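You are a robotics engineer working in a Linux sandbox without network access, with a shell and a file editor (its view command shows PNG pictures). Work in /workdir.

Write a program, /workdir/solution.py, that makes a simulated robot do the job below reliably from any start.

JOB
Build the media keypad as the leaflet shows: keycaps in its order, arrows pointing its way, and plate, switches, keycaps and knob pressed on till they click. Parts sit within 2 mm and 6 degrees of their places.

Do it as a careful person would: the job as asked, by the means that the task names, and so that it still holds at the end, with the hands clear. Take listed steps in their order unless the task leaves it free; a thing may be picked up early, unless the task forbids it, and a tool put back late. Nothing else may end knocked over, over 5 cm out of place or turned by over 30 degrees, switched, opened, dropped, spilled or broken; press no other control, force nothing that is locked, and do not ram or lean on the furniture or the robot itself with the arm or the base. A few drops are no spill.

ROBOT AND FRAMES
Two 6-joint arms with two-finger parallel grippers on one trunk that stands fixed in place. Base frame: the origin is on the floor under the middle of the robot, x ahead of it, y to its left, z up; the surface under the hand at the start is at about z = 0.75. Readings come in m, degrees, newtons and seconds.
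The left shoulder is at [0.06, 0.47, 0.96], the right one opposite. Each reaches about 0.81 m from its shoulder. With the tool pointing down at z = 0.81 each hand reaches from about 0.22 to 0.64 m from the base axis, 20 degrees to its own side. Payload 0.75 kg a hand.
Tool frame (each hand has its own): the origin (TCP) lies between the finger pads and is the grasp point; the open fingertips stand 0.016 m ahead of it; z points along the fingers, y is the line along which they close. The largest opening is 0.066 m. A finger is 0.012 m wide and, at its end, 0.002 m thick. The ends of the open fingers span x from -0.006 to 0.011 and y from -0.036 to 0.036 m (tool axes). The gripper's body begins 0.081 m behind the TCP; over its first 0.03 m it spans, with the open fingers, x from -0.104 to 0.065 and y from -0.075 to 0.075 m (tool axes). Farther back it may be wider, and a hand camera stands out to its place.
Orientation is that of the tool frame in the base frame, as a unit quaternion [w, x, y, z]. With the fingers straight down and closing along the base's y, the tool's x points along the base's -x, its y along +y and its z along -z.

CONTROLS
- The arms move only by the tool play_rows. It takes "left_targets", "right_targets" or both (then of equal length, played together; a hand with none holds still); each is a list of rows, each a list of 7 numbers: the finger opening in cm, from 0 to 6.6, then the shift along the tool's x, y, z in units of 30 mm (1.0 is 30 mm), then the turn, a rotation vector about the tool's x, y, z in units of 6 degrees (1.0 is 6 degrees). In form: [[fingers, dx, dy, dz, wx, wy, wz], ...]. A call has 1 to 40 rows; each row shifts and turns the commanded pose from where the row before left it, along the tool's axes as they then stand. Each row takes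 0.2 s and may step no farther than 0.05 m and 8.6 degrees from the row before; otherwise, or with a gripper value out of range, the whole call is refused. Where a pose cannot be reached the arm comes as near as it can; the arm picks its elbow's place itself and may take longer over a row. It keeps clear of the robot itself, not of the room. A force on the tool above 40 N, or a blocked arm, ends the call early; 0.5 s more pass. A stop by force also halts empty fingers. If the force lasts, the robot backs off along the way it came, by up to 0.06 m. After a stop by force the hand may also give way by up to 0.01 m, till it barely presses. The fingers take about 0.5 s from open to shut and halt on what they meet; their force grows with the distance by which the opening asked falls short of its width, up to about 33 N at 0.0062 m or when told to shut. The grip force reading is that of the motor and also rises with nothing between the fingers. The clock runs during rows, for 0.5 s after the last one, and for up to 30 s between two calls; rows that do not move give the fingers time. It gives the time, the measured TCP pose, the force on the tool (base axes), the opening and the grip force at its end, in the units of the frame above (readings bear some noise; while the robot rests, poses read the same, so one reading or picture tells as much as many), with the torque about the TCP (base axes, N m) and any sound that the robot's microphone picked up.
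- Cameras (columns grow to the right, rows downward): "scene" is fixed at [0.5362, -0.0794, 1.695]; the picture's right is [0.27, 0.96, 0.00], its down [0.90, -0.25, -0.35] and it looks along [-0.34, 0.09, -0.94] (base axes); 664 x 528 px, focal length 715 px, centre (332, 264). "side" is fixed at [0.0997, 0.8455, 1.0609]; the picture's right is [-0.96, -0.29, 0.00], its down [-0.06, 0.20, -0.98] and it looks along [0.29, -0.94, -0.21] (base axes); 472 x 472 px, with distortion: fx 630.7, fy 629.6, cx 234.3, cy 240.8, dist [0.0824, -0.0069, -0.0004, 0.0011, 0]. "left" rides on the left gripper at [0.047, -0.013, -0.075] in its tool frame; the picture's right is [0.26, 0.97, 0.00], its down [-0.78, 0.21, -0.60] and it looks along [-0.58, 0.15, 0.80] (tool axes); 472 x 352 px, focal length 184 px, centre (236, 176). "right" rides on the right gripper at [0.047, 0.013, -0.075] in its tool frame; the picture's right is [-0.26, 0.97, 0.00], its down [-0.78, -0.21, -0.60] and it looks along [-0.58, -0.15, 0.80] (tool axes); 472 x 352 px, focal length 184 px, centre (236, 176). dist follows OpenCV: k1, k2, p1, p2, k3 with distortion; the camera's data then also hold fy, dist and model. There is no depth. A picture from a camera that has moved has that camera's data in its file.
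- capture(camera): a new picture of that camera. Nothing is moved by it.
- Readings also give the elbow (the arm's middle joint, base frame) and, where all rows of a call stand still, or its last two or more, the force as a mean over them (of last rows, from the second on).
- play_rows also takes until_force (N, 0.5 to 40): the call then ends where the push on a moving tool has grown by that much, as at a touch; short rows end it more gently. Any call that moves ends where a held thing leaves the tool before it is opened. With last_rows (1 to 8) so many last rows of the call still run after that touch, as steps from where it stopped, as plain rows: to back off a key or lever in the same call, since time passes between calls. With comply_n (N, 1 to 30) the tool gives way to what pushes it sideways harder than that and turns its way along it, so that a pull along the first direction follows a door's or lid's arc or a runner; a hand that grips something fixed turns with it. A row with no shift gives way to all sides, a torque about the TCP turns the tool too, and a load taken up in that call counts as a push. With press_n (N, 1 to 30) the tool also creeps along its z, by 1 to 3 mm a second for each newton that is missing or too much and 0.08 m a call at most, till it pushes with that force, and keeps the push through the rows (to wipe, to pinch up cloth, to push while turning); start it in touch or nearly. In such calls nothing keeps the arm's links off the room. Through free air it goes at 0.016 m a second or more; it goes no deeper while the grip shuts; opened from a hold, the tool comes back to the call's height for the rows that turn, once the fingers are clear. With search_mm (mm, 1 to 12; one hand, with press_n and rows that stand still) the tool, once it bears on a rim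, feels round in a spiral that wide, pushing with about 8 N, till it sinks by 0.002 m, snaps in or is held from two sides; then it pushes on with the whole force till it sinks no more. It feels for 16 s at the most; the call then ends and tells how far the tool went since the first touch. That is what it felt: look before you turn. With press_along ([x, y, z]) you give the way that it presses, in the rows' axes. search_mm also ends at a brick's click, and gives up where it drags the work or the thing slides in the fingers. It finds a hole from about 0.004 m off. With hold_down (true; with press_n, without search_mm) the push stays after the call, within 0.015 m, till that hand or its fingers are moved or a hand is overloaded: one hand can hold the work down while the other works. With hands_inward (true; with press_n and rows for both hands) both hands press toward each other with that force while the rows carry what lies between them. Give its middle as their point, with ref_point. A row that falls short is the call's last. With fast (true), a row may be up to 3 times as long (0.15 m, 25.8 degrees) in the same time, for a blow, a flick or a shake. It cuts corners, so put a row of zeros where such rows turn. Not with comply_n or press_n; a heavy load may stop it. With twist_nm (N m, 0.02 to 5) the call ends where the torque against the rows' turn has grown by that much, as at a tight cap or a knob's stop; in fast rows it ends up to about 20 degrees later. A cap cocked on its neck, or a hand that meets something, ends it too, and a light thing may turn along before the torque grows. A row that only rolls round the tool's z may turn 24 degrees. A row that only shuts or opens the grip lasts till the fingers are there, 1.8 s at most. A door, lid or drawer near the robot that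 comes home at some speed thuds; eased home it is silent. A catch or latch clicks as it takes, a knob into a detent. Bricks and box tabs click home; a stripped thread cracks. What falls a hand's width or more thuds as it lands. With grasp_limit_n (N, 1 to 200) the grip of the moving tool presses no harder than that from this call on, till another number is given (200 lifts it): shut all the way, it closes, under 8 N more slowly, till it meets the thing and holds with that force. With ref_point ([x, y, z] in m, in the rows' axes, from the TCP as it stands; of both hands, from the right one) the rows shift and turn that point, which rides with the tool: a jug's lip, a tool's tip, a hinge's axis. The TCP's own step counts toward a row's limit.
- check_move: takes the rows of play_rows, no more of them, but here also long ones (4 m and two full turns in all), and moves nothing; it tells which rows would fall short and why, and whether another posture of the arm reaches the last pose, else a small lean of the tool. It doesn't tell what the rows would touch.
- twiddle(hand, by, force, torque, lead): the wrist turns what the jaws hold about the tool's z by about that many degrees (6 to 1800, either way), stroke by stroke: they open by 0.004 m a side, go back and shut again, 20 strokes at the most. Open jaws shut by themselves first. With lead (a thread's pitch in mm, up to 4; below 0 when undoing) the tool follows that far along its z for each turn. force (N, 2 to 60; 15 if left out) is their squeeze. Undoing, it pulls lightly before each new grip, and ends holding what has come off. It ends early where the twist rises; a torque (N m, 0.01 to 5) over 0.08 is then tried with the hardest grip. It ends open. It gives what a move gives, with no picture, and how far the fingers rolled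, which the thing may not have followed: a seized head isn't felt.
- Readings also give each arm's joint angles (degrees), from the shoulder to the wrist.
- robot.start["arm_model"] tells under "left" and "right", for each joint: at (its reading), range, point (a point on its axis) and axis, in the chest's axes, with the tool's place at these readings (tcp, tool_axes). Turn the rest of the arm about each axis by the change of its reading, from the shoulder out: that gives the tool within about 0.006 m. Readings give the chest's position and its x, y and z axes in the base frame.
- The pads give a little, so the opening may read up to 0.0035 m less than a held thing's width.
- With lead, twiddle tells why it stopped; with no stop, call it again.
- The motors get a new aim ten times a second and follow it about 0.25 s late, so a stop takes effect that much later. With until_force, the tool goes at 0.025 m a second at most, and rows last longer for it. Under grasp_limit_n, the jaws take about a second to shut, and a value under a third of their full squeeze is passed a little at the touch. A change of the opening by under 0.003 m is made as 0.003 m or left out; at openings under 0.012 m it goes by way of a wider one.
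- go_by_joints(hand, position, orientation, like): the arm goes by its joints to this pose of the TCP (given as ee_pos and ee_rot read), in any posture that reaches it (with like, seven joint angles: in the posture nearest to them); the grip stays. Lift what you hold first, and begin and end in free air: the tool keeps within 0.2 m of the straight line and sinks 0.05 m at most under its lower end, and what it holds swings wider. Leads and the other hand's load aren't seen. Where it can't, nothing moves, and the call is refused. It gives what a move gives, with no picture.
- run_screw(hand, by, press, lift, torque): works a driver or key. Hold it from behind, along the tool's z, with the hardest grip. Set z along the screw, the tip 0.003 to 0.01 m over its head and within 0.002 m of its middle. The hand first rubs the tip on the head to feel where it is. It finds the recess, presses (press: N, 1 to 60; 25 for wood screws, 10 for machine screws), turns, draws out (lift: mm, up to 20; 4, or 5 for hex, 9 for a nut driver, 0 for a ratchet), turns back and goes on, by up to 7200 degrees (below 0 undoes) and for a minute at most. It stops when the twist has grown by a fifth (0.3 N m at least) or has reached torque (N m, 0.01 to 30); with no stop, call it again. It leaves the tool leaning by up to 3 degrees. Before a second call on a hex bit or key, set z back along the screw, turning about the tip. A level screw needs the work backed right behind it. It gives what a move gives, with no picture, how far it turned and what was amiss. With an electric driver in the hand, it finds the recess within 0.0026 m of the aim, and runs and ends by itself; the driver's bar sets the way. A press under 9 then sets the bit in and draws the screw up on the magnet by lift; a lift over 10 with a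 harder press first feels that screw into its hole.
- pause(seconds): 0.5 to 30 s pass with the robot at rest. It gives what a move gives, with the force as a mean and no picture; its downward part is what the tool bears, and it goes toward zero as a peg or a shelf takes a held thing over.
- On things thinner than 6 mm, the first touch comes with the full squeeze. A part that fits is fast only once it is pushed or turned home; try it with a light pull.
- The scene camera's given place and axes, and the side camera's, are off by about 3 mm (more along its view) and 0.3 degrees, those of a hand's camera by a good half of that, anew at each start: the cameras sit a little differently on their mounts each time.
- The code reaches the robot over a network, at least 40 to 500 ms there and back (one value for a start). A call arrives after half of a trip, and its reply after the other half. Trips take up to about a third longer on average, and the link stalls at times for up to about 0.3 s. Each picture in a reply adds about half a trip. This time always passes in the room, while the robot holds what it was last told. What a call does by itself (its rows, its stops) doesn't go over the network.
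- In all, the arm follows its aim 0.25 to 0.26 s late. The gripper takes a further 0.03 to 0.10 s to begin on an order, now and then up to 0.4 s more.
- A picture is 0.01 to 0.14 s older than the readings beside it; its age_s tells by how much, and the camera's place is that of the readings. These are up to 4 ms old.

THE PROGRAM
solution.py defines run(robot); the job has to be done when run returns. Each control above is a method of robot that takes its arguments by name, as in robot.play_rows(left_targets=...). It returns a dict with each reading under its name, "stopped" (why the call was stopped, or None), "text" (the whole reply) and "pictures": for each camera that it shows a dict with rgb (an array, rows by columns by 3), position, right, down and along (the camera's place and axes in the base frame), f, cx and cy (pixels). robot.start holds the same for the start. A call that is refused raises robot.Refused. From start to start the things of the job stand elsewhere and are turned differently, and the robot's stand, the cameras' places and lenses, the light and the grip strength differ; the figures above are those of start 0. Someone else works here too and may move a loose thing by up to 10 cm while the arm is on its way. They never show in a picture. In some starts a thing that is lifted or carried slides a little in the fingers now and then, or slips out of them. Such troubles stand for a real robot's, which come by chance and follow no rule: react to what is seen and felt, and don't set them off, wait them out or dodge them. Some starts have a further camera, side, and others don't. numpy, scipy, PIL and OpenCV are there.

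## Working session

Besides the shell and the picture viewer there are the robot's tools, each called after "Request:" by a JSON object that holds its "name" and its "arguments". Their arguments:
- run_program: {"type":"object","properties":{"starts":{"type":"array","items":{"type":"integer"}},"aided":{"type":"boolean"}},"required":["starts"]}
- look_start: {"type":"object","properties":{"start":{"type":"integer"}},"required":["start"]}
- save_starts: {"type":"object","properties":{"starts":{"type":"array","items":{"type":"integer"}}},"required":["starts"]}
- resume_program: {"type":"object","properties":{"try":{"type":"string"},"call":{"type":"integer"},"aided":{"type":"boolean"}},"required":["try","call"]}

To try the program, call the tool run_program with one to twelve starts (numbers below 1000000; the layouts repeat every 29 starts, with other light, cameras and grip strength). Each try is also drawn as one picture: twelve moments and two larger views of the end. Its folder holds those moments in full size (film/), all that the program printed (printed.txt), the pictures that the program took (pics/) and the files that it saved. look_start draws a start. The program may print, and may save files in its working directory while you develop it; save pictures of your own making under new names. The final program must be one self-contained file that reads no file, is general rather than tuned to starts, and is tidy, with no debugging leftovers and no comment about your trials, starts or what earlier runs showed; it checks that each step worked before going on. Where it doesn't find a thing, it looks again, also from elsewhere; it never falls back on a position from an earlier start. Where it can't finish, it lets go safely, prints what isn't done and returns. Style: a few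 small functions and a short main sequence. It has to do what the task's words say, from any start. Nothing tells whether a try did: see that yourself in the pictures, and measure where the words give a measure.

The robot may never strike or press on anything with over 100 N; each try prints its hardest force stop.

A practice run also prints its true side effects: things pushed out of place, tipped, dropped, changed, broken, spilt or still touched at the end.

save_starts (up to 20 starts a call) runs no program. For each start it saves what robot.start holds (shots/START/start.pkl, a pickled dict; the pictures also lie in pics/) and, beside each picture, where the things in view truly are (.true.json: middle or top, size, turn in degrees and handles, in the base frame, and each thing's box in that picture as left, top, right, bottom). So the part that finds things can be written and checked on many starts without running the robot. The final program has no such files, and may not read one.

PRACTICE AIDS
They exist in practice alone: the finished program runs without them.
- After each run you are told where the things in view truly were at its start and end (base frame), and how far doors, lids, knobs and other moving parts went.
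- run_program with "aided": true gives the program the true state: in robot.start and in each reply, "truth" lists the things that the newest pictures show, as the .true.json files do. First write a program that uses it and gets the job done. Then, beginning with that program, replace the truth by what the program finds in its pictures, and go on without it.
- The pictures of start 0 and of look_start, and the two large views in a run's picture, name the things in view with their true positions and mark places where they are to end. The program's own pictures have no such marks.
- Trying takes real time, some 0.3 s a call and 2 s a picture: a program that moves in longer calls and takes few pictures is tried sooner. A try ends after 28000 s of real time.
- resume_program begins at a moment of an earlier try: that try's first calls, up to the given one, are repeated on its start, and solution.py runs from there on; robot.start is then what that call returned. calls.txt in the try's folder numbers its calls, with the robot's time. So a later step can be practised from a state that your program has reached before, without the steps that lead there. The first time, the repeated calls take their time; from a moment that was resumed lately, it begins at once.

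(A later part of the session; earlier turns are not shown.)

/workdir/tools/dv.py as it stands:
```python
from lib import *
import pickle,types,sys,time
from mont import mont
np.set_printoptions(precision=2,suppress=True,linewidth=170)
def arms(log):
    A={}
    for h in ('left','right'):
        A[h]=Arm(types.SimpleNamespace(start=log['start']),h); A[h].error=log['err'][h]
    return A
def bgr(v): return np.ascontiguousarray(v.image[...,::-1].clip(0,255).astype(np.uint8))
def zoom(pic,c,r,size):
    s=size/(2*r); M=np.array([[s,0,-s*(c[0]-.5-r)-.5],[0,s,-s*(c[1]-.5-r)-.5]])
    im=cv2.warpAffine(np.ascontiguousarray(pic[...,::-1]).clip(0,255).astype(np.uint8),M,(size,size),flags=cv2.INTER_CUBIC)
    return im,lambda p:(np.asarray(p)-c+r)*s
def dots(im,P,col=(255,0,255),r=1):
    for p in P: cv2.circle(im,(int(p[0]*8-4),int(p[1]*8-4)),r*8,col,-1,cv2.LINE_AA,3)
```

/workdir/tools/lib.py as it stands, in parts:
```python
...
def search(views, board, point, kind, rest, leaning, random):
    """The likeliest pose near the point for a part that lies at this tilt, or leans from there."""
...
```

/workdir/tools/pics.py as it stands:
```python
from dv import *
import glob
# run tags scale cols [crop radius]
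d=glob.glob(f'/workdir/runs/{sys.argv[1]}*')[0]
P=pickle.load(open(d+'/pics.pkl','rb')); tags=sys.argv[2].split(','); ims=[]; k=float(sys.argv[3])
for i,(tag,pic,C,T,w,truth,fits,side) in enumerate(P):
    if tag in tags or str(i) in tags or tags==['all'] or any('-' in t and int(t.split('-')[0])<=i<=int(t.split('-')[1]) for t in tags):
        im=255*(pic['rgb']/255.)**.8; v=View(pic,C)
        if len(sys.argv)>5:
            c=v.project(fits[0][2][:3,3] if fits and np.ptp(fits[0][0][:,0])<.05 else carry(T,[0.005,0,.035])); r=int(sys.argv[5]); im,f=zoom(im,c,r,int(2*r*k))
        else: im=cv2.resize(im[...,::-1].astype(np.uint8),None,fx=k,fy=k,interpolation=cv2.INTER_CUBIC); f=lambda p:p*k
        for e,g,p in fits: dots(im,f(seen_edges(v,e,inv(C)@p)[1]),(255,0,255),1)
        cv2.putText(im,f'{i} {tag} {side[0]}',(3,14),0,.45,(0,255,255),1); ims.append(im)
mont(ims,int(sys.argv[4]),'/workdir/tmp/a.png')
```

```bash
cd /workdir/tools && python3 - <<'E'
import re
def show(run,a,b,skip=('settle','push','slide','< lower','> lower','> choose')):
    on=False
    for l in open(f'/workdir/runs/{run}/out.txt'):
        m=re.search(r'#(\d+)',l)
        if m: on=a<=int(m.group(1))<=b
        if on and not l.strip().startswith(skip): print(l.rstrip()[:170])
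show('031_start4',60,100,('x',))
print('-----'); show('031_start7',60,100,('x',))
print('-----'); show('031_start7',1735,1950)
E
python3 pics.py 031_start4 3-7 1.4 2
```

```text
 > fit_plate #65 t74
  > move_big #65 t74  plate circuit board 3.500
   > measure_big #65 t74  circuit board
    measure_big pic3 q0.53 [0.4 -0.4 -0.1 0.5 0.0 -0.1]
   > measure_big #67 t75  plate
    measure_big pic4 q0.77 [-2.8 0.3 0.5 -0.1 -0.1 0.1]
   settle 4 [-0.2 -0.3 -0.1 0.1 -0.0 -0.1]
   width 0.0454
   !! 78 [] stopped in row 1 (left hand): the held thing left the tool; the commanded pose is now the measured one [-1.6, 1.1, -0.8]
   TROUBLE the plate is not in the left hand as it should be
 > recover #78 t89
  > survey #81 t93
   TROUBLE the circuit board is not to be seen
 end #83 t97 cpu 4 pics 5
-----
 > fit_plate #63 t108
  > move_big #63 t108  plate circuit board 3.500
   > measure_big #63 t108  circuit board
    measure_big pic3 q0.47 [0.9 0.5 0.4 -0.3 0.1 -0.0]
   > measure_big #65 t109  plate
    measure_big pic4 q0.64 [-0.3 1.4 1.2 -0.0 0.1 -0.3]
   settle 2 [0.8 0.1 0.1 -0.0 -0.1 -0.1]
   width 0.0454
   !! 73 [] stopped in row 4 (left hand): the held thing left the tool; the commanded pose is now the measured one [-2.2, 1.2, 0.3]
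   TROUBLE the left hand was stopped on its way: stopped in row 4 (left hand): the held thing left the tool; the commanded pose is now the measured one
 > recover #73 t128
  > survey #76 t133
 > fit_plate #78 t136
  > move_big #78 t136  plate circuit board 3.500
   > measure_big #78 t136  circuit board
    measure_big pic5 q0.47 [0.9 1.7 0.7 -0.3 0.3 0.1]
   > measure_big #80 t142  plate
    measure_big pic6 q0.64 [-0.2 1.4 0.8 -0.1 0.1 -0.2]
   settle 5 [2.1 -0.4 -0.6 0.2 0.5 0.2]
   width 0.0451
   move_big pic7 q0.77 [-1.1 0.1 -3.0 -0.1 0.0 0.1]
   > lower #93 t172 left 3.500
    settle 5 [-0.1 -1.9 1.3 0.3 0.2 0.2]
    slide [0.8 1.8 -1.0 -0.1 0.0 -0.1] F [-10.8  11.7   2.7]
    slide [0.7 0.8 -1.7 -0.4 0.2 0.0] F [ 12.2 -14.3  -2.8]
   < lower 0.674
-----
  > set_down #1744 t2762  right
  < choose_grasp left [-16.4 0.0 5.2 0.0 80.0 0.0] False
  > pick_up #1753 t2781  left Thing(white keycap [397. 318. 769.] T98)
   pick_up pic264 q0.23 [-0.0 -5.4 -0.2 -0.2 0.1 -0.2]
   width 0.0
   TROUBLE the white keycap is not in the left hand as it should be
 > recover #1764 t2799
  > survey #1767 t2805
 > fit_small #1769 t2808  white keycap 3.050
  > inspect #1769 t2808  Thing(None [492.   9. 767.])
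   pic266 white  0.72 T179 | white  0.72 T179 | white  0.57 T155 | white  0.57 T153 | switch 0.57 T0
  < Thing(white keycap [494.  11. 766.] T179) True
  < choose_grasp right [13.0 -0.0 -5.5 -61.6 0.0 169.1] False
  > pick_up #1773 t2820  right Thing(white keycap [494.  11. 766.] T179)
   pick_up pic267 q0.46 [1.0 1.2 -0.0 -0.2 -0.3 0.3]
   width 0.017
   measure_held pic268 q0.46 [-0.4 0.1 -0.7 -0.1 -1.1 -0.2]
  > set_down #1787 t2843  right
  > inspect #1794 t2858  Thing(white keycap [491.  -2. 770.])
   pic270 white  0.82 T178 | white  0.82 T178 | white  0.67 T0 | white  0.66 T0 | white  0.66 T98
  < Thing(white keycap [492.   9. 766.] T178) True
  < choose_grasp left [-0.0 -12.0 -6.6 -27.4 27.4 86.9] False
  > pick_up #1798 t2866  left Thing(white keycap [492.   9. 766.] T178)
   pick_up pic271 q0.65 [0.4 0.1 -0.1 -0.8 -0.2 0.5]
   width 0.017
   measure_held pic272 q0.49 [0.3 0.4 -0.5 -1.4 -0.1 0.2]
  > set_down #1813 t2891  left
  > inspect #1822 t2911  Thing(white keycap [365. 153. 770.])
   pic274 white  0.88 T178 | white  0.86 T179 | white  0.70 T171 | white  0.68 T175 | white  0.64 T97
  < Thing(white keycap [359. 147. 766.] T178) True
  < choose_grasp left [-13.0 0.0 -5.5 0.0 40.0 0.0] False
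  > pick_up #1826 t2918  left Thing(white keycap [359. 147. 766.] T178)
   pick_up pic275 q0.53 [0.2 0.8 -0.1 -0.3 0.5 0.2]
   width 0.017
   measure_held pic276 q0.60 [0.7 -0.2 -0.9 -0.5 1.3 -0.5]
  > set_down #1838 t2937  left
  > inspect #1848 t2955  Thing(white keycap [365. 153. 770.])
   pic278 white  0.82 T179 | white  0.81 T179 | white  0.73 T176 | white  0.69 T175 | white  0.68 T169
  < Thing(white keycap [357. 147. 766.] T179) True
  < choose_grasp left [-13.0 0.0 -5.5 0.0 40.0 0.0] False
  > pick_up #1852 t2962  left Thing(white keycap [357. 147. 766.] T179)
   pick_up pic279 q0.50 [0.8 0.8 -0.1 -0.3 0.8 -0.4]
   width 0.017
   measure_held pic280 q0.53 [0.2 -0.0 1.3 0.0 -5.5 -0.0]
  > set_down #1864 t2982  left
  > inspect #1870 t2996  Thing(white keycap [365. 153. 769.])
   pic282 white  0.84 T179 | white  0.84 T179 | white  0.67 T168 | white  0.66 T172 | white  0.61 T159
  < Thing(white keycap [360. 149. 766.] T179) True
  < choose_grasp left [-13.0 0.0 -5.5 0.0 40.0 0.0] False
  > pick_up #1874 t3002  left Thing(white keycap [360. 149. 766.] T179)
   pick_up pic283 q0.52 [0.6 0.7 -0.1 -0.3 0.9 0.1]
   width 0.0173
   measure_held pic284 q0.56 [0.3 -0.1 -0.7 -0.7 0.5 -0.2]
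  > set_down #1885 t3021  left
  > inspect #1891 t3035  Thing(white keycap [365. 153. 769.])
   pic286 white  0.89 T179 | white  0.89 T179 | white  0.74 T174 | white  0.71 T173 | white  0.65 T98
  < Thing(white keycap [358. 148. 766.] T179) True
  < choose_grasp left [-13.0 0.0 -5.5 0.0 40.0 0.0] False
  > pick_up #1895 t3042  left Thing(white keycap [358. 148. 766.] T179)
   pick_up pic287 q0.47 [0.6 0.5 -0.0 -0.1 0.7 -0.6]
   width 0.017
   measure_held pic288 q0.56 [0.1 -0.1 -0.7 -0.2 2.5 0.2]
  > set_down #1910 t3065  left
  > inspect #1918 t3081  Thing(white keycap [365. 153. 770.])
   pic290 white  0.84 T179 | white  0.84 T179 | white  0.71 T171 | white  0.67 T171 | white  0.62 T97
  < Thing(white keycap [357. 148. 766.] T179) True
  < choose_grasp left [-0.0 -13.0 -5.5 -31.3 31.3 86.0] False
  > pick_up #1922 t3088  left Thing(white keycap [357. 148. 766.] T179)
   pick_up pic291 q0.54 [-0.5 0.6 -0.1 -0.9 -0.4 -1.1]
   width 0.0173
   measure_held pic292 q0.51 [0.2 0.6 1.1 5.5 0.3 -0.1]
  > set_down #1933 t3106  left
  TROUBLE the white keycap would not come upright
 > recover #1941 t3123
  > survey #1943 t3126
 > fit_small #1945 t3131  white keycap 3.050
  > inspect #1945 t3131  Thing(None [359. 148. 767.])
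   pic294 white  0.90 T179 | white  0.83 T179 | white  0.81 T169 | white  0.74 T171 | white  0.70 T170
  < Thing(white keycap [358. 147. 766.] T179) True
  < choose_grasp left [-13.0 0.0 -5.5 0.0 40.0 0.0] False
  > pick_up #1949 t3140  left Thing(white keycap [358. 147. 766.] T179)
   pick_up pic295 q0.56 [-0.4 0.9 -0.1 -0.3 0.7 -0.5]
   width 0.017
   measure_held pic296 q0.59 [0.5 -0.2 -0.6 -0.3 1.2 -0.2]
```

View /workdir/tmp/a.png

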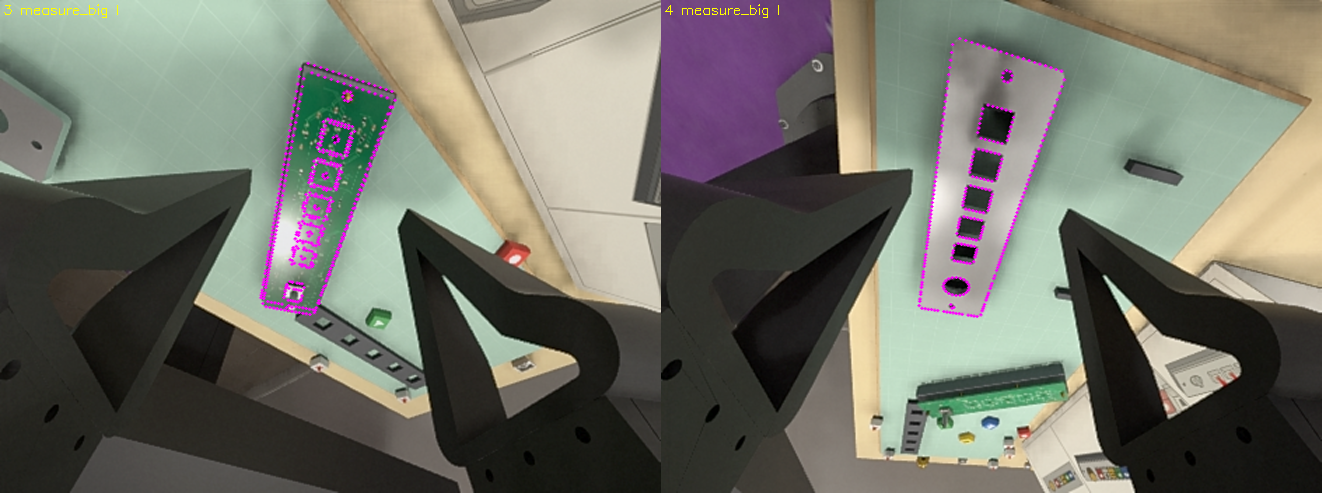

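```bash
cd /workdir && ls && wc -l src/*.py && cat src/a_base.py src/b_shapes.py
```

```text
bak
exp
pics
runs
shots
solution.py
src
start0
tmp
tools
  109 src/a_base.py
  145 src/b_shapes.py
  135 src/c_view.py
  170 src/d_arm.py
   71 src/e_room.py
   77 src/f_bench.py
   23 src/g_cal.py
  142 src/h_parts.py
  133 src/i_bench.py
  101 src/j_plan.py
  120 src/k_handle.py
  172 src/l_build.py
 1398 total
import itertools
from dataclasses import dataclass

import cv2
import numpy as np
from scipy.spatial.transform import Rotation

cv2.setNumThreads(1)

MM = 0.001
DEG = np.pi / 180
X, Y, Z = np.eye(3)
MAT_Z = 0.761
TABLE_Z = 0.750


class Trouble(Exception):
    """A step did not work."""


# ---------------------------------------------------------------- geometry

def unit(v):
    return v / (np.linalg.norm(v, axis=-1, keepdims=True) + 1e-12)


def turn(vector):
    """The 4x4 rotation (or a stack of them) for a rotation vector."""
    vector = np.asarray(vector, float)
    pose = np.tile(np.eye(4), vector.shape[:-1] + (1, 1))
    pose[..., :3, :3] = Rotation.from_rotvec(vector.reshape(-1, 3)).as_matrix().reshape(vector.shape + (3,))
    return pose


def shift(vector):
    vector = np.asarray(vector, float)
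    pose = np.tile(np.eye(4), vector.shape[:-1] + (1, 1))
    pose[..., :3, 3] = vector
    return pose


def about(axis, angle):
    return turn(np.multiply.outer(angle, axis))


QUARTER_TURNS = about(Z, np.arange(4) * np.pi / 2)
HALF_TURNS = QUARTER_TURNS[::2]


def flat(x, y, z, yaw):
    return shift([x, y, z]) @ about(Z, yaw)


def nudge(six):
    return shift(six[:3]) @ turn(six[3:])


def moved_to(pose, point):
    pose = np.array(pose)
    pose[..., :3, 3] = point
    return pose


def raised(pose, height):
    return shift(height * MM * Z) @ pose


def backed(pose, distance):
    return pose @ shift(-distance * MM * Z)


inv = np.linalg.inv


def rotate(pose, vectors):
    return vectors @ np.swapaxes(pose[..., :3, :3], -1, -2)


def carry(pose, points):
    points = np.asarray(points, float)
    return rotate(pose, points) + (pose[..., None, :3, 3] if points.ndim > 1 else pose[..., :3, 3])


def rotation_vector(pose):
    return Rotation.from_matrix(pose[..., :3, :3]).as_rotvec()


def yaw_of(pose):
    return np.arctan2(pose[1, 0], pose[0, 0])


def tilt_of(pose):
    return np.arccos(np.clip(pose[..., 2, 2], -1, 1))


def wrap(angle, period=2 * np.pi):
    return (angle + period / 2) % period - period / 2


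def gap(a, b):
    """Distance in the plane of the table."""
    return np.linalg.norm(np.asarray(a)[..., :2] - np.asarray(b)[..., :2], axis=-1)


def pointing_down(point, yaw, lean=0.0):
    """A tool pose; it leans about the line along which the fingers close."""
    return shift(point) @ about(Z, yaw) @ about(Y, np.pi + np.asarray(lean))


# ---------------------------------------------------------------- shapes (sizes in mm)

def oblong(length, width=None, x=0.0, y=0.0):
    return np.array([[-1, -1], [1, -1], [1, 1], [-1, 1]]) * [length / 2, (width or length) / 2] + [x, y]


def disc(diameter, x=0.0, y=0.0, corners=20):
    angles = np.arange(corners) * 2 * np.pi / corners
    return diameter / 2 * np.c_[np.cos(angles), np.sin(angles)] + [x, y]


def at_height(outline, z):
    return np.c_[outline, np.full(len(outline), z)] * MM


def edge(a, b, spacing, normal=Z, other=None, smooth=False):
    """Rows of point, direction, the normals of both faces, and whether it shows only as a contour."""
    count = max(1, round(np.linalg.norm(b - a) / (spacing * MM)))
    points = a + np.outer((np.arange(count) + 1) / (count + 1), b - a)
    rest = np.r_[unit(b - a), normal, normal if other is None else other, smooth]
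    return np.c_[points, np.tile(rest, (count, 1))]


def rim(outline, z, spacing=3, normal=Z):
    corners = at_height(outline, z)
    return np.vstack([edge(a, b, spacing, normal) for a, b in zip(corners, np.roll(corners, -1, 0))])


def solid(lower, z0, upper, z1, spacing=3, smooth=False):
    """The edges of a convex body between two outlines."""
    low, high = at_height(lower, z0), at_height(upper, z1)
    faces = unit(np.cross(np.roll(low, -1, 0) - low, high - low))
    return np.vstack([rows for i in range(len(low)) for rows in (
        edge(low[i - 1], low[i], spacing, faces[i - 1], -Z), edge(high[i - 1], high[i], spacing, faces[i - 1], Z),
        edge(low[i], high[i], spacing, faces[i - 1], faces[i], smooth))])


def finger_edges(side):
    """The outline of one open fingertip, as the hand camera sees it."""
    ends = np.array([(15.5, 50.4, -20), (8.3, 34.8, 15.7), (8.3, 33, 15.7), (-1.5, 33, 15.7), (-14.1, 36.4, -20)])
    ends = ends * [1, side, 1] * MM
    return np.vstack([edge(ends[i], ends[i + 1], spacing, -Z) for i, spacing in ((0, 3), (2, 1.5), (3, 3))])


FINGER_EDGES = np.vstack([finger_edges(-1), finger_edges(1)])
MAT_EDGES = rim(oblong(582, 202), 0, 6)
RACK_EDGES = np.vstack([rim(oblong(190, 28, 165, -55), 6.2, 5)]
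                       + [rim(oblong(14.6, x=165 + 36 * i, y=-55), 6.2, 4) for i in range(-2, 3)])
KEY_X, KNOB_X = -16 + 19.05 * np.arange(-2, 3), 52
PIN_HOLES = [disc(4.3, x, corners=8) for x in (-73, 73)]
CASE_EDGES = np.vstack([rim(oblong(159.5, 45.5), 13.4)]
                       + [rim(disc(5.3, x, y, 10), 19.2) for x in (-30, 30) for y in (-14, 14)])
CIRCUIT_EDGES = np.vstack([rim(outline, 1.6) for outline in [oblong(154.3, 40.2)] + PIN_HOLES]
                          + [rim(oblong(*size, x), 1.6, 2) for x in KEY_X for size in ((3.2, 2.6), (12.7, 12.7), (15.3, 15.3))]
                          + [solid(oblong(12, x=KNOB_X), 1.6, oblong(12, x=KNOB_X), 8, 2)])
PLATE_EDGES = np.vstack([rim(outline, 5, 2.5) for outline in [oblong(160.3, 46.3), disc(17.8, KNOB_X)] + PIN_HOLES
                         + [oblong(14.05, x=x) for x in KEY_X]])

# Colours as (log red/green, log blue/green), measured from neutral grey.
MINT, WOOD, PLYWOOD = np.array([[-0.2, -0.06], [0.09, -0.24], [0.26, -0.42]])
HUES = dict(blue=(-0.45, 0.5), green=(-0.62, -0.5), yellow=(0.2, -0.95), red=(0.9, -0.05), orange=(0.68, -0.34))
PAINTS = list(HUES) + ["white", "black", "ground"]


def within(outline, points):
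    sides, offsets = np.roll(outline, -1, 0) - outline, points[:, None, :2] - outline
    return (sides[:, 0] * offsets[..., 1] >= sides[:, 1] * offsets[..., 0]).all(1)


def face(outline, z, up, paint, marks=(), spacing=1.0):
    """Rows of point, normal times area and paint for a level face that bears marks (outline, paint)."""
    grid = np.stack(np.meshgrid(*[np.arange(-11.5, 12) * spacing] * 2), -1).reshape(-1, 2)
    grid = grid[within(outline, grid)]
    paints = np.full(len(grid), PAINTS.index(paint))
    for shape, ink in marks:
        paints[within(shape, grid)] = PAINTS.index(ink)
    return np.c_[at_height(grid, z), np.tile(up * Z * spacing ** 2, (len(grid), 1)), paints]


def walls(lower, z0, upper, z1, paint):
    """Rows like those of `face`, for the walls between two outlines."""
    low, high, rows = at_height(lower, z0), at_height(upper, z1), []
    for i in range(len(low)):
        along, up = (low[i] - low[i - 1] + high[i] - high[i - 1]) / 2 / MM, (high[i] - low[i]) / MM
        counts = [int(np.linalg.norm(side) / 1.3) + 1 for side in (along, up)]
        for u, v in itertools.product(*[(np.arange(count) + 0.5) / count for count in counts]):
            point = (1 - v) * (u * low[i] + (1 - u) * low[i - 1]) + v * (u * high[i] + (1 - u) * high[i - 1])
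            rows.append([*point, *np.cross(along, up) / np.prod(counts), PAINTS.index(paint)])
    return np.array(rows)


def arrow(back, tip, half):
    return np.array([[back, -half], [tip, 0], [back, half]])[::1 if tip > back else -1]


@dataclass(eq=False)
class Kind:
    """A kind of small part. Its frame lies in the middle of its underside, with x toward the knob's end."""
    name: str
    edges: np.ndarray
    skin: np.ndarray
    corners: np.ndarray
    width: float
    middle: float           # the height of its middle
    rests: tuple            # the tilts at which it lies still
    turns: int              # in how many ways it fits its place
    hold: float             # the height of the fingertips on it when it is fitted
    entry: float            # how far above its seat it meets the keypad
    seat: float             # the height of its seat over the underside of the plate


def keycap(colour, ink, symbol, turns):
    body = oblong(18.1), 0, oblong(15.6), 9
    skin = [walls(*body, colour), face(body[0], 0, -1, colour), face(body[2], 9, 1, colour, [(mark, ink) for mark in symbol])]
    edges = [solid(*body, 1.5), rim(oblong(16), 0, 2.5, -Z), rim(disc(5.5, corners=8), 1, 1, -Z)]
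    return Kind(colour + " keycap", np.vstack(edges + [rim(mark, 9, 1.5) for mark in symbol]), np.vstack(skin),
                np.vstack([at_height(*body[:2]), at_height(*body[2:])]), 18, 4.5, (0, 98, 180), turns, 2, 4.5, 10.5)


def key_switch():
    base, top, stem = (oblong(12.6), 0, oblong(14.6), 5), (oblong(15.6), 5.2, oblong(13.2), 11.7), (oblong(4), 11.7, oblong(4), 15)
    edges = [solid(*top, 1.5), rim(oblong(6.2), 11.8, 1.5), rim(base[0], 0, 1.5, -Z)]
    skin = [walls(*base, "black"), face(base[0], 0, -1, "black"), walls(*top, "white"), walls(*stem, "orange"),
            face(top[2], 11.7, 1, "white", [(oblong(6.2), "orange")])]
    corners = [at_height(*level) for level in (base[:2], top[:2], top[2:], (disc(4.2, corners=4), 15))]
    return Kind("switch", np.vstack(edges), np.vstack(skin), np.vstack(corners), 15.6, 7,
                (0, 73, 104, 146), 4, 7, 5, 0)


def knob():
    body = disc(22), 0, disc(22.1), 15.7
    skin = [walls(*body, "yellow"), face(body[0], 0, -1, "yellow", spacing=1.5), face(body[2], 15.7, 1, "yellow", spacing=1.5)]
    return Kind("knob", np.vstack([solid(*body, 1.8, True), rim(disc(6.5, corners=10), 0, 1, -Z)]), np.vstack(skin),
                np.vstack([at_height(*body[:2]), at_height(*body[2:])]), 22, 8, (0, 90, 180), 24, 5, 13, 6)


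SWITCH, KNOB = key_switch(), knob()
KEYCAPS = [keycap("blue", "white", [arrow(5.2, 0, 4.3), arrow(0, -5.2, 4.3)], 1),
           keycap("green", "white", [arrow(-3.5, 4.7, 4.6)], 1),
           keycap("yellow", "black", [arrow(-5.2, 0, 4.3), arrow(0, 5.2, 4.3)], 1),
           keycap("white", "black", [oblong(7.2)], 4),
           keycap("red", "white", [disc(8)], 4)]
KINDS = [SWITCH, *KEYCAPS, KNOB]
```

```bash
cd /workdir && cat src/c_view.py src/d_arm.py src/e_room.py
```

```text
# ---------------------------------------------------------------- pictures

def camera_pose(picture):
    axes = np.array([picture["right"], picture["down"], picture["along"]]).T
    return shift(picture["position"]) @ turn(Rotation.from_matrix(axes).as_rotvec())


class View:
    """A picture with its camera's pose; convex bodies in `blockers` (camera frame) hide parts of it."""

    def __init__(self, picture, pose=None, blockers=()):
        self.pose = camera_pose(picture) if pose is None else pose
        self.focal, self.centre = picture["f"], np.array([picture["cx"], picture["cy"]])
        self.image = cv2.GaussianBlur(picture["rgb"].astype(np.float32), (0, 0), 0.6)
        self.open = np.zeros(self.image.shape[:2], np.float32)
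        self.open[3:-3, 3:-3] = 1
        for corners in blockers:
            self.hide(corners)

    def hide(self, corners):
        hull = cv2.convexHull(self.pixels(corners).clip(-9000, 9000).astype(np.int32))
        cv2.fillConvexPoly(self.open, hull, 0)
        cv2.polylines(self.open, [hull], True, 0, 3)

    def pixels(self, points):
        return self.centre + self.focal * points[..., :2] / np.maximum(points[..., 2:], 4 * MM)

    def project(self, points):
        return self.pixels(carry(inv(self.pose), points))

    def hits(self, pixels, z):
        """Where the rays through these pixels meet the level z."""
        rays = rotate(self.pose, np.insert((pixels - self.centre) / self.focal, 2, 1, axis=-1))
        return self.pose[:3, 3] + rays * (z - self.pose[2, 3]) / np.minimum(rays[..., 2:], -0.01)


def sample(image, pixels):
    grid = pixels.reshape(-1, pixels.shape[-2], 2).astype(np.float32) - 0.5
    parts = [cv2.remap(image, grid[i:i + 30000], None, cv2.INTER_LINEAR) for i in range(0, len(grid), 30000)]
    return np.concatenate(parts).reshape(pixels.shape[:-1] + image.shape[2:])


def any_contrast(change):
    return np.linalg.norm(change, axis=-1)


def onto_mat(change):
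    return 3 * np.maximum(change @ [1, -1, 0], 0)


def seen_edges(view, edges, placed):
    """The edge points that face the camera and are not hidden, with their pixels and normals."""
    points = carry(placed, edges[:, :3])
    one, other = [(rotate(placed, edges[:, i:i + 3]) * unit(points)).sum(1) < -0.02 for i in (6, 9)]
    pixels = view.pixels(points)
    along = unit(view.pixels(points + 0.1 * MM * rotate(placed, edges[:, 3:6])) - pixels)
    keep = np.where(edges[:, 12] > 0, one ^ other, one | other) & (sample(view.open, pixels) > 0.99)
    keep = np.flatnonzero(keep)[np.unique(pixels[keep] // 2.5 @ [1, 1000], return_index=True)[1]]
    return edges[keep, :3], pixels[keep], along[keep] @ [[0, 1], [-1, 0]]


def clearness(change, level):
    return np.tanh(5 * change / (level.mean(-1) + 20))


def nearest_edges(view, pixels, normals, reach, contrast):
    """How far along each normal the picture has an edge, and how clear (0 to 1) that edge is."""
    steps = np.arange(-reach - 1, reach + 1.01, 0.5)
    line = pixels[:, None] + steps[:, None] * normals[:, None]
    side = 0.7 * (normals @ [[0, 1], [-1, 0]])[:, None]
    profile = (sample(view.image, line + side) + sample(view.image, line - side)) / 2
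    slope = contrast(profile[:, 2:] - profile[:, :-2])
    steps = steps[2:-2]
    before, here, after = slope[:, :-2], slope[:, 1:-1], slope[:, 2:]
    clear = clearness(here, profile[:, 2:-2]) * (here >= np.maximum(before, after))
    clear *= sample(view.open, line[:, 2:-2]) > 0.5
    best = np.arange(len(pixels)), np.argmax(clear * np.exp(-1.2 * (steps / reach) ** 2), 1)
    bend = np.minimum(before[best] - 2 * here[best] + after[best], -1e-6)
    return steps[best[1]] + np.clip((before[best] - after[best]) / bend, -1, 1) / 4, clear[best] ** 2


def align(sights, place, spread, reaches, start=None):
    """Finds the numbers x (near zero, within about `spread`) that lay model edges on picture edges.

    `sights` lists (view, edges); place(x) gives each one's model-to-camera transform.
    Returns x and the share of the visible edge points that found their edge.
    """
    spread = np.asarray(spread, float)
    x = np.zeros(len(spread)) if start is None else np.array(start)
    for reach in reaches:
        placed = np.array([place(x + step) for step in np.vstack([0 * x, np.diag(spread) * 1e-4])])
        rows = [np.zeros((0, len(x) + 2))]
        for i, (view, edges) in enumerate(sights):
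            points, pixels, normals = seen_edges(view, edges, placed[0, i])
            if len(points):
                contrast = onto_mat if edges is MAT_EDGES else any_contrast
                slopes = ((view.pixels(carry(placed[1:, i], points)) - pixels) * normals).sum(2).T / 1e-4
                rows.append(np.column_stack([slopes, *nearest_edges(view, pixels, normals, reach, contrast)]))
        rows = np.vstack(rows)
        slopes, offsets, clear, change = rows[:, :-2], rows[:, -2], rows[:, -1], 0 * x
        for _ in range(5):
            miss = offsets - slopes @ change
            weighted = slopes.T * clear / (1 + (miss / (0.25 * reach + 0.2)) ** 2) ** 2 / (0.25 * reach + 0.2) ** 2
            change = np.linalg.solve(weighted @ slopes + np.eye(len(x)), weighted @ offsets - x / spread)
        x = x + change * spread
    return x, (clear * np.exp(-(miss / 0.8) ** 2)).sum() / (len(miss) + 10)


def refine(views, edges, guess, spread, reaches=(8, 6, 4, 3, 2, 1.5), frame=None):
    """The pose near `guess` at which the edges fit the pictures; `spread` is in mm and degrees along `frame`."""
    frame = guess if frame is None else frame
    nudged = lambda x: frame @ nudge(x) @ inv(frame) @ guess
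    x, quality = align([(view, edges) for view in views], lambda x: [inv(view.pose) @ nudged(x) for view in views],
                       np.multiply(spread, [MM, MM, MM, DEG, DEG, DEG]), reaches)
    return nudged(x), quality


def locate(view, edges, guess, spread, frame=None):
    """Like `refine`, but from several starts along the frame's x and y, so that no edge is taken for its neighbour."""
    frame = guess if frame is None else frame
    steps = np.stack(np.meshgrid(*[np.arange(-2.5, 2.51, 0.5 / size) * size for size in spread[:2]], [0]), -1)[:, :, 0]
    poses = frame @ shift(steps * MM) @ inv(frame) @ guess
    points, _, normals = seen_edges(view, edges, inv(view.pose) @ guess)
    if len(points) < 10:
        return guess, 0
    pixels = view.project(carry(poses, points))
    one, other = sample(view.image, pixels + 0.8 * normals), sample(view.image, pixels - 0.8 * normals)
    scores = (clearness(any_contrast(one - other), (one + other) / 2) ** 2).mean(-1).astype(np.float32)
    starts = [poses[peak] for peak in sorted(peaks(scores, 2, 0), key=lambda peak: -scores[peak])[:4]]
    fits = [refine([view], edges, start, spread, (3, 2, 1.5), frame) for start in starts]
    fits.append(refine([view], edges, guess, spread, (6, 4, 3, 2, 1.5), frame))
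    way = lambda pose: (inv(frame) @ pose @ inv(guess) @ frame)[:2, 3] / MM / spread[:2]
    return max(fits, key=lambda fit: fit[1] - 0.01 * (way(fit[0]) ** 2).sum())


# ---------------------------------------------------------------- the arms

UPPER_ARM, FOREARM, HAND = np.array([0.0595, 0, 0.3]), 0.3, 0.1997
TIP = 16 * MM
LOWEST = np.array([-170, -100, 28, -120, 14, -170]) * DEG
HIGHEST = np.array([170, 66, 170, 120, 122, 170]) * DEG
STIFFNESS = np.array([43, 265, 227, 10.4, 37.1, 10.4])
FINGERTIP = np.array([3.5, 0, 16]) * MM
ERROR_SPREAD = np.r_[np.array([1, 1, 1, 2.5, 2.5, 3]) * DEG, [2 * MM] * 3, [0.15 * DEG] * 3, 6 * MM, 6 * MM, 2 * MM]


def finger_corners(side, width):
    """The corners of one finger in the tool frame."""
    profile = [(-1.5, 0, 16), (8.5, 0, 16), (-1.5, 2.5, 16), (8.5, 2.5, 16), (-22, 5, -40), (31, 5, -36),
               (-20, 31, -42), (21, 28, -38), (-22, 5, -80), (24, 5, -80), (-22, 33, -80), (33, 33, -55)]
    return (np.array(profile) * MM + [0, width / 2, 0]) * [1, side, 1]


def rows_needed(poses):
    """Into how many rows the way through these evenly spaced poses has to be split."""
    steps = inv(poses[:-1]) @ poses[1:]
    sizes = np.linalg.norm(steps[:, :3, 3], axis=1) / (45 * MM), np.linalg.norm(rotation_vector(steps), axis=1) / (8 * DEG)
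    return int(np.max(sizes) * len(steps)) + 1


class Arm:
    """One arm. Its poses are true ones: the readings corrected by the errors that `calibrate` finds."""

    def __init__(self, robot, side):
        self.robot, self.side = robot, side
        model = robot.start["arm_model"][side]
        self.shoulder = np.add(model["point"][1], robot.start["chest position"])
        self.handed = np.sign(model["axis"][0][2])
        self.error = np.zeros(15)           # joint offsets, camera mount, shift against the board
        self.lead = np.array([[-0.33, -1.6, -0.95, -0.12, -0.1, -0.3], [0.3, -0.25, -0.2, 0.15, 0.2, 0.2]]) * DEG
        self.read(robot.start)
        self.aim, self.grip, self.clicks = self.joints.copy(), self.width, 0
        self.part, self.held = None, None   # what is in the hand, and its pose in the tool frame
        self.mount = inv(self.forward(self.joints)) @ camera_pose(robot.start["pictures"][side])

    def forward(self, q):
        a = np.moveaxis(q, -1, 0)
        return (shift(self.shoulder) @ about(Z, a[0]) @ about(Y, a[1]) @ shift(UPPER_ARM) @ about(Y, a[2])
                @ shift(FOREARM * Z) @ about(Z, a[3]) @ about(Y, a[4]) @ shift(HAND * Z) @ about(Z, a[5]))

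    def inverse(self, pose):
        x, y, z = np.moveaxis(pose[..., :3, 3] - HAND * pose[..., :3, 2] - self.shoulder, -1, 0)
        upper, crank = np.linalg.norm(UPPER_ARM), np.arctan2(UPPER_ARM[0], UPPER_ARM[2])
        bend = np.arccos(np.clip((x * x + y * y + z * z - upper ** 2 - FOREARM ** 2) / (2 * upper * FOREARM), -1, 1))
        swing = np.arctan2(y, x)
        pitch = np.arctan2(np.hypot(x, y), z) - np.arctan2(FOREARM * np.sin(bend), upper + FOREARM * np.cos(bend))
        wrist = about(Y, -pitch - bend) @ about(Z, -swing) @ pose
        return np.stack([swing, pitch - crank, bend + crank, np.arctan2(wrist[..., 1, 2], wrist[..., 0, 2]),
                         tilt_of(wrist), np.arctan2(wrist[..., 2, 1], -wrist[..., 2, 0])], -1)

    def true_pose(self, q, error=None):
        error = self.error if error is None else error
        return shift(error[12:]) @ self.forward(q + error[:6])

    def true_mount(self, error=None):
        error = self.error if error is None else error
        return shift(error[6:9]) @ self.mount @ turn(error[9:12])

    def joints_for(self, pose):
        return self.inverse(shift(-self.error[12:]) @ pose) - self.error[:6]

    def reaches(self, pose):
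        q = self.joints_for(pose)
        return ((q > LOWEST) & (q < HIGHEST)).all(-1)

    @property
    def pose(self):
        return self.true_pose(self.joints)

    def read(self, reply):
        w, *xyz = reply[self.side + "_ee_rot"]
        self.joints = self.inverse(shift(reply[self.side + "_ee_pos"]) @ turn(Rotation.from_quat([*xyz, w]).as_rotvec()))
        self.width, self.force = reply[self.side + "_width"], np.array(reply[self.side + "_wrist_force"])
        self.reply = reply

    def snap(self):
        """A picture of the hand camera, and the joints at which it was taken."""
        picture = self.robot.capture(camera=self.side)["pictures"][self.side]
        return picture, self.joints

    def view(self, picture, q):
        fingers = [carry(inv(self.true_mount()), finger_corners(side, self.width)) for side in (-1, 1)]
        return View(picture, self.true_pose(q) @ self.true_mount(), fingers)

    def look(self):
        return self.view(*self.snap())

    def aim_for(self, q, sense=0):
        """The aim that brings the joints to q against weight and friction, when they turn in this sense (-1 to 1)."""
        reach = gap(backed(self.forward(q), HAND / MM)[..., :3, 3], self.shoulder)
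        load = 1 + np.multiply.outer((reach - 0.4) / 0.55, [0, 1, 1, 0, 0, 0])
        return q + load * (self.lead.mean(0) + sense * (self.lead[1] - self.lead[0]) / 2)

    def swing(self, q):
        """Goes to these joint angles, all joints together."""
        aim = self.aim_for(q)
        pose, d = self.forward(aim), aim / DEG * [self.handed, 1, 1, self.handed, 1, self.handed]
        *xyz, w = Rotation.from_matrix(pose[:3, :3]).as_quat()
        self.read(self.robot.go_by_joints(hand=self.side, position=pose[:3, 3].tolist(), orientation=[w, *xyz],
                                          like=[*d[:2], 0, *d[2:]]))
        self.aim = aim

    def play(self, aims):
        """Plays rows through these joint aims, with more rows between those that lie far apart."""
        path = [self.aim]
        for aim in aims:
            path += list(np.linspace(path[-1], aim, rows_needed(self.forward(np.linspace(path[-1], aim, 9))) + 1)[1:])
        for first in range(0, len(path) - 1, 40):
            poses = self.forward(np.array(path[first:first + 41]))
            steps = inv(poses[:-1]) @ poses[1:]
            rows = np.c_[np.full(len(steps), self.grip * 100), steps[:, :3, 3] / 0.03, rotation_vector(steps) / (6 * DEG)]
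            self.read(self.robot.play_rows(**{self.side + "_targets": rows.tolist()}))
            self.aim = self.joints.copy() if self.reply["stopped"] else path[first + len(steps)]
            self.clicks += any(sound in self.reply["text"] for sound in ("snap", "click"))
            if self.reply["stopped"]:
                break

    def slide(self, goal, step=15 * MM, touching=False):
        """Goes straight to the goal; in free air it learns from the miss how far each joint trails its aim."""
        start, before = self.pose, self.joints
        swivel, way = rotation_vector(goal @ inv(start)), goal[:3, 3] - start[:3, 3]
        count = int(np.clip(np.ceil(max(np.linalg.norm(way) / step, np.linalg.norm(swivel) / (6 * DEG))), 1, 39))
        share = np.linspace(0, 1, count + 1)[:, None]
        path = self.joints_for(moved_to(turn(share * swivel) @ start, start[:3, 3] + share * way))
        sense = np.clip(np.diff(path, axis=0) * count / (0.1 * DEG), -1, 1)
        self.play(self.aim_for(path[1:], sense))
        if not (touching or self.reply["stopped"]):
            miss = np.clip(path[-1] - self.joints, -0.4 * DEG, 0.4 * DEG)
            for row, sign in enumerate((-1, 1)):
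                moved = sign * (self.joints - before) > 0.05 * DEG
                self.lead[row] += (sign * sense[-1] > 0.99) * np.where(moved, 0.3, 0.5) * miss

    def settle(self, goal, within=0.7 * MM, tries=5):
        for _ in range(tries):
            miss = goal[:3, 3] - self.pose[:3, 3]
            if np.linalg.norm(miss * [1, 1, 0.6]) < within and np.linalg.norm(rotation_vector(goal @ inv(self.pose))) < DEG:
                break
            self.slide(goal)

    def push(self, rest, force, rows=4):
        """Aims the soft joints past `rest` so that the fingertips press straight down with this force."""
        tips = carry(self.true_pose(rest + np.vstack([np.zeros(6), np.eye(6) * 1e-4])), FINGERTIP)
        aim = self.aim_for(rest) - force * (tips[1:, 2] - tips[0, 2]) / 1e-4 / STIFFNESS
        self.play(np.linspace(self.aim, aim, rows + 1)[1:])

    def set_grip(self, width):
        self.grip = width
        self.play([self.aim])

    def check_hold(self):
        if not self.part.width - 3.6 < self.width / MM < self.part.width + 1.5:
            raise Trouble(f"the {self.part.name} is not in the {self.side} hand as it should be")

    def take(self, part, pose):
        """Shuts the fingers on the part that lies at this pose; they centre it between them."""
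        self.set_grip(0)
        held = inv(self.pose) @ pose
        self.part, self.held = part, shift(-carry(held, part.corners.mean(0)) * Y) @ held
        self.check_hold()

    def release(self):
        self.set_grip((self.part.width + 11) * MM)
        self.part = None


# ---------------------------------------------------------------- keeping clear of things

MARGINS = np.array([-2, 0, 1, 2, 3, 5, 8, 12])
LEAFLET_LEAN = 27 * DEG


def along_outline(outline, spacing):
    return np.vstack([np.linspace(a, b, int(np.linalg.norm(b - a) / spacing) + 1, endpoint=False)
                      for a, b in zip(outline, np.roll(outline, -1, 0))])


def hand_points(width):
    """Points all over a hand whose fingers stand `width` apart; those of its body lie a little outside it."""
    layers = []
    for z in (16, 12, 8, 4, 0, -7, -14, -22, -31, -40, -60):
        back, front, thick = [np.interp(z, (-40, -20, 16), sizes) for sizes in ((-22, -14, -1.5), (31, 16, 8.5), (31, 18, 2))]
        layers += [(oblong(front - back, thick, (front + back) / 2, side * (width / MM + thick) / 2), z, 9 - z / 2)
                   for side in (-1, 1)]
    for outline, levels in ((oblong(58, 158), (-77, -102)), (oblong(28, 56, 55), (-66, -92)),
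                            (oblong(60, 70, -78), (-91, -138)), (disc(100, corners=12), (-130, -170, -220))):
        layers += [(outline, z, 16) for z in levels]
    return np.vstack([at_height(along_outline(outline, max(spacing, 5)), z) for outline, z, spacing in layers])


class Relief:
    """How high things stand around the board, with their outlines widened by each of MARGINS (mm)."""

    ORIGIN = np.array([450, 600])

    def __init__(self, board, leaflet, blocks):
        self.to_board = inv(board)
        x, y = np.meshgrid(np.arange(-450, 600) * MM, np.arange(-600, 400) * MM)
        (ax, ay, _, a), (bx, by, _, b) = (inv(leaflet) @ board)[:2]
        behind, beside = bx * x + by * y + b, abs(ax * x + ay * y + a)
        height = (TABLE_Z + (beside < 0.215) * np.clip(behind / np.tan(LEAFLET_LEAN), 0, 0.27)).astype(np.float32)
        for pose, outline, top in blocks:
            cover = np.zeros(height.shape, np.uint8)
            cv2.fillConvexPoly(cover, self.cells(carry(pose, at_height(outline, 0))), 1)
            np.maximum(height, pose[2, 3] + top * MM, out=height, where=cover > 0)
        self.heights = {margin: (cv2.dilate if margin > 0 else cv2.erode)(height, cv2.getStructuringElement(
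            cv2.MORPH_ELLIPSE if margin < 5 else cv2.MORPH_RECT, (2 * abs(margin) + 1,) * 2)) for margin in MARGINS}

    def cells(self, points):
        return (carry(self.to_board, points)[..., :2] / MM + self.ORIGIN + 0.5).astype(np.int32)

    def tops(self, points, margins):
        column, row = np.moveaxis(self.cells(points).clip(0, [1049, 999]), -1, 0)
        return [self.heights[margin].take(row * 1050 + column) for margin in margins]

    def room(self, points):
        """The widest margin that each set of points keeps, or -9 where it runs into something."""
        return np.r_[-9, MARGINS][sum((points[..., 2] > top).all(-1) for top in self.tops(points, MARGINS))]


def travel(arm, goal, relief):
    """Takes the hand and what it holds to the goal, as low as is safe."""
    points, routes = hand_points(arm.grip), []
    if arm.part:
        points = np.vstack([hand_points(arm.width), carry(arm.held, arm.part.corners)])
    for rise, pull in ((0, 0), (15, 0), (35, 0), (35, 40), (70, 20), (70, 90), (120, 60), (120, 150)):
        lifted = [shift(rise * MM * Z + pull * MM * unit(arm.shoulder - pose[:3, 3])) @ pose for pose in (arm.pose, goal)]
        stops = np.clip([arm.joints, *arm.joints_for(np.array(lifted + [goal]))], LOWEST, HIGHEST)
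        path = np.vstack([np.linspace(a, b, count) for a, b, count in zip(stops, stops[1:], (5, 30, 5))])
        rooms = [relief.room(carry(arm.true_pose(path), points) - sag * MM * Z) for sag in (2, 12)]
        routes.append((np.sum((12 - np.array(rooms)) ** 2 * [[4], [1]]) + rise + pull, rise, stops))
    _, rise, stops = min(routes, key=lambda route: route[0])
    arm.play(arm.aim_for(stops[1 if rise else 3:]))
    if arm.reply["stopped"]:
        raise Trouble(f"the {arm.side} hand was stopped on its way: {arm.reply['stopped']}")
```

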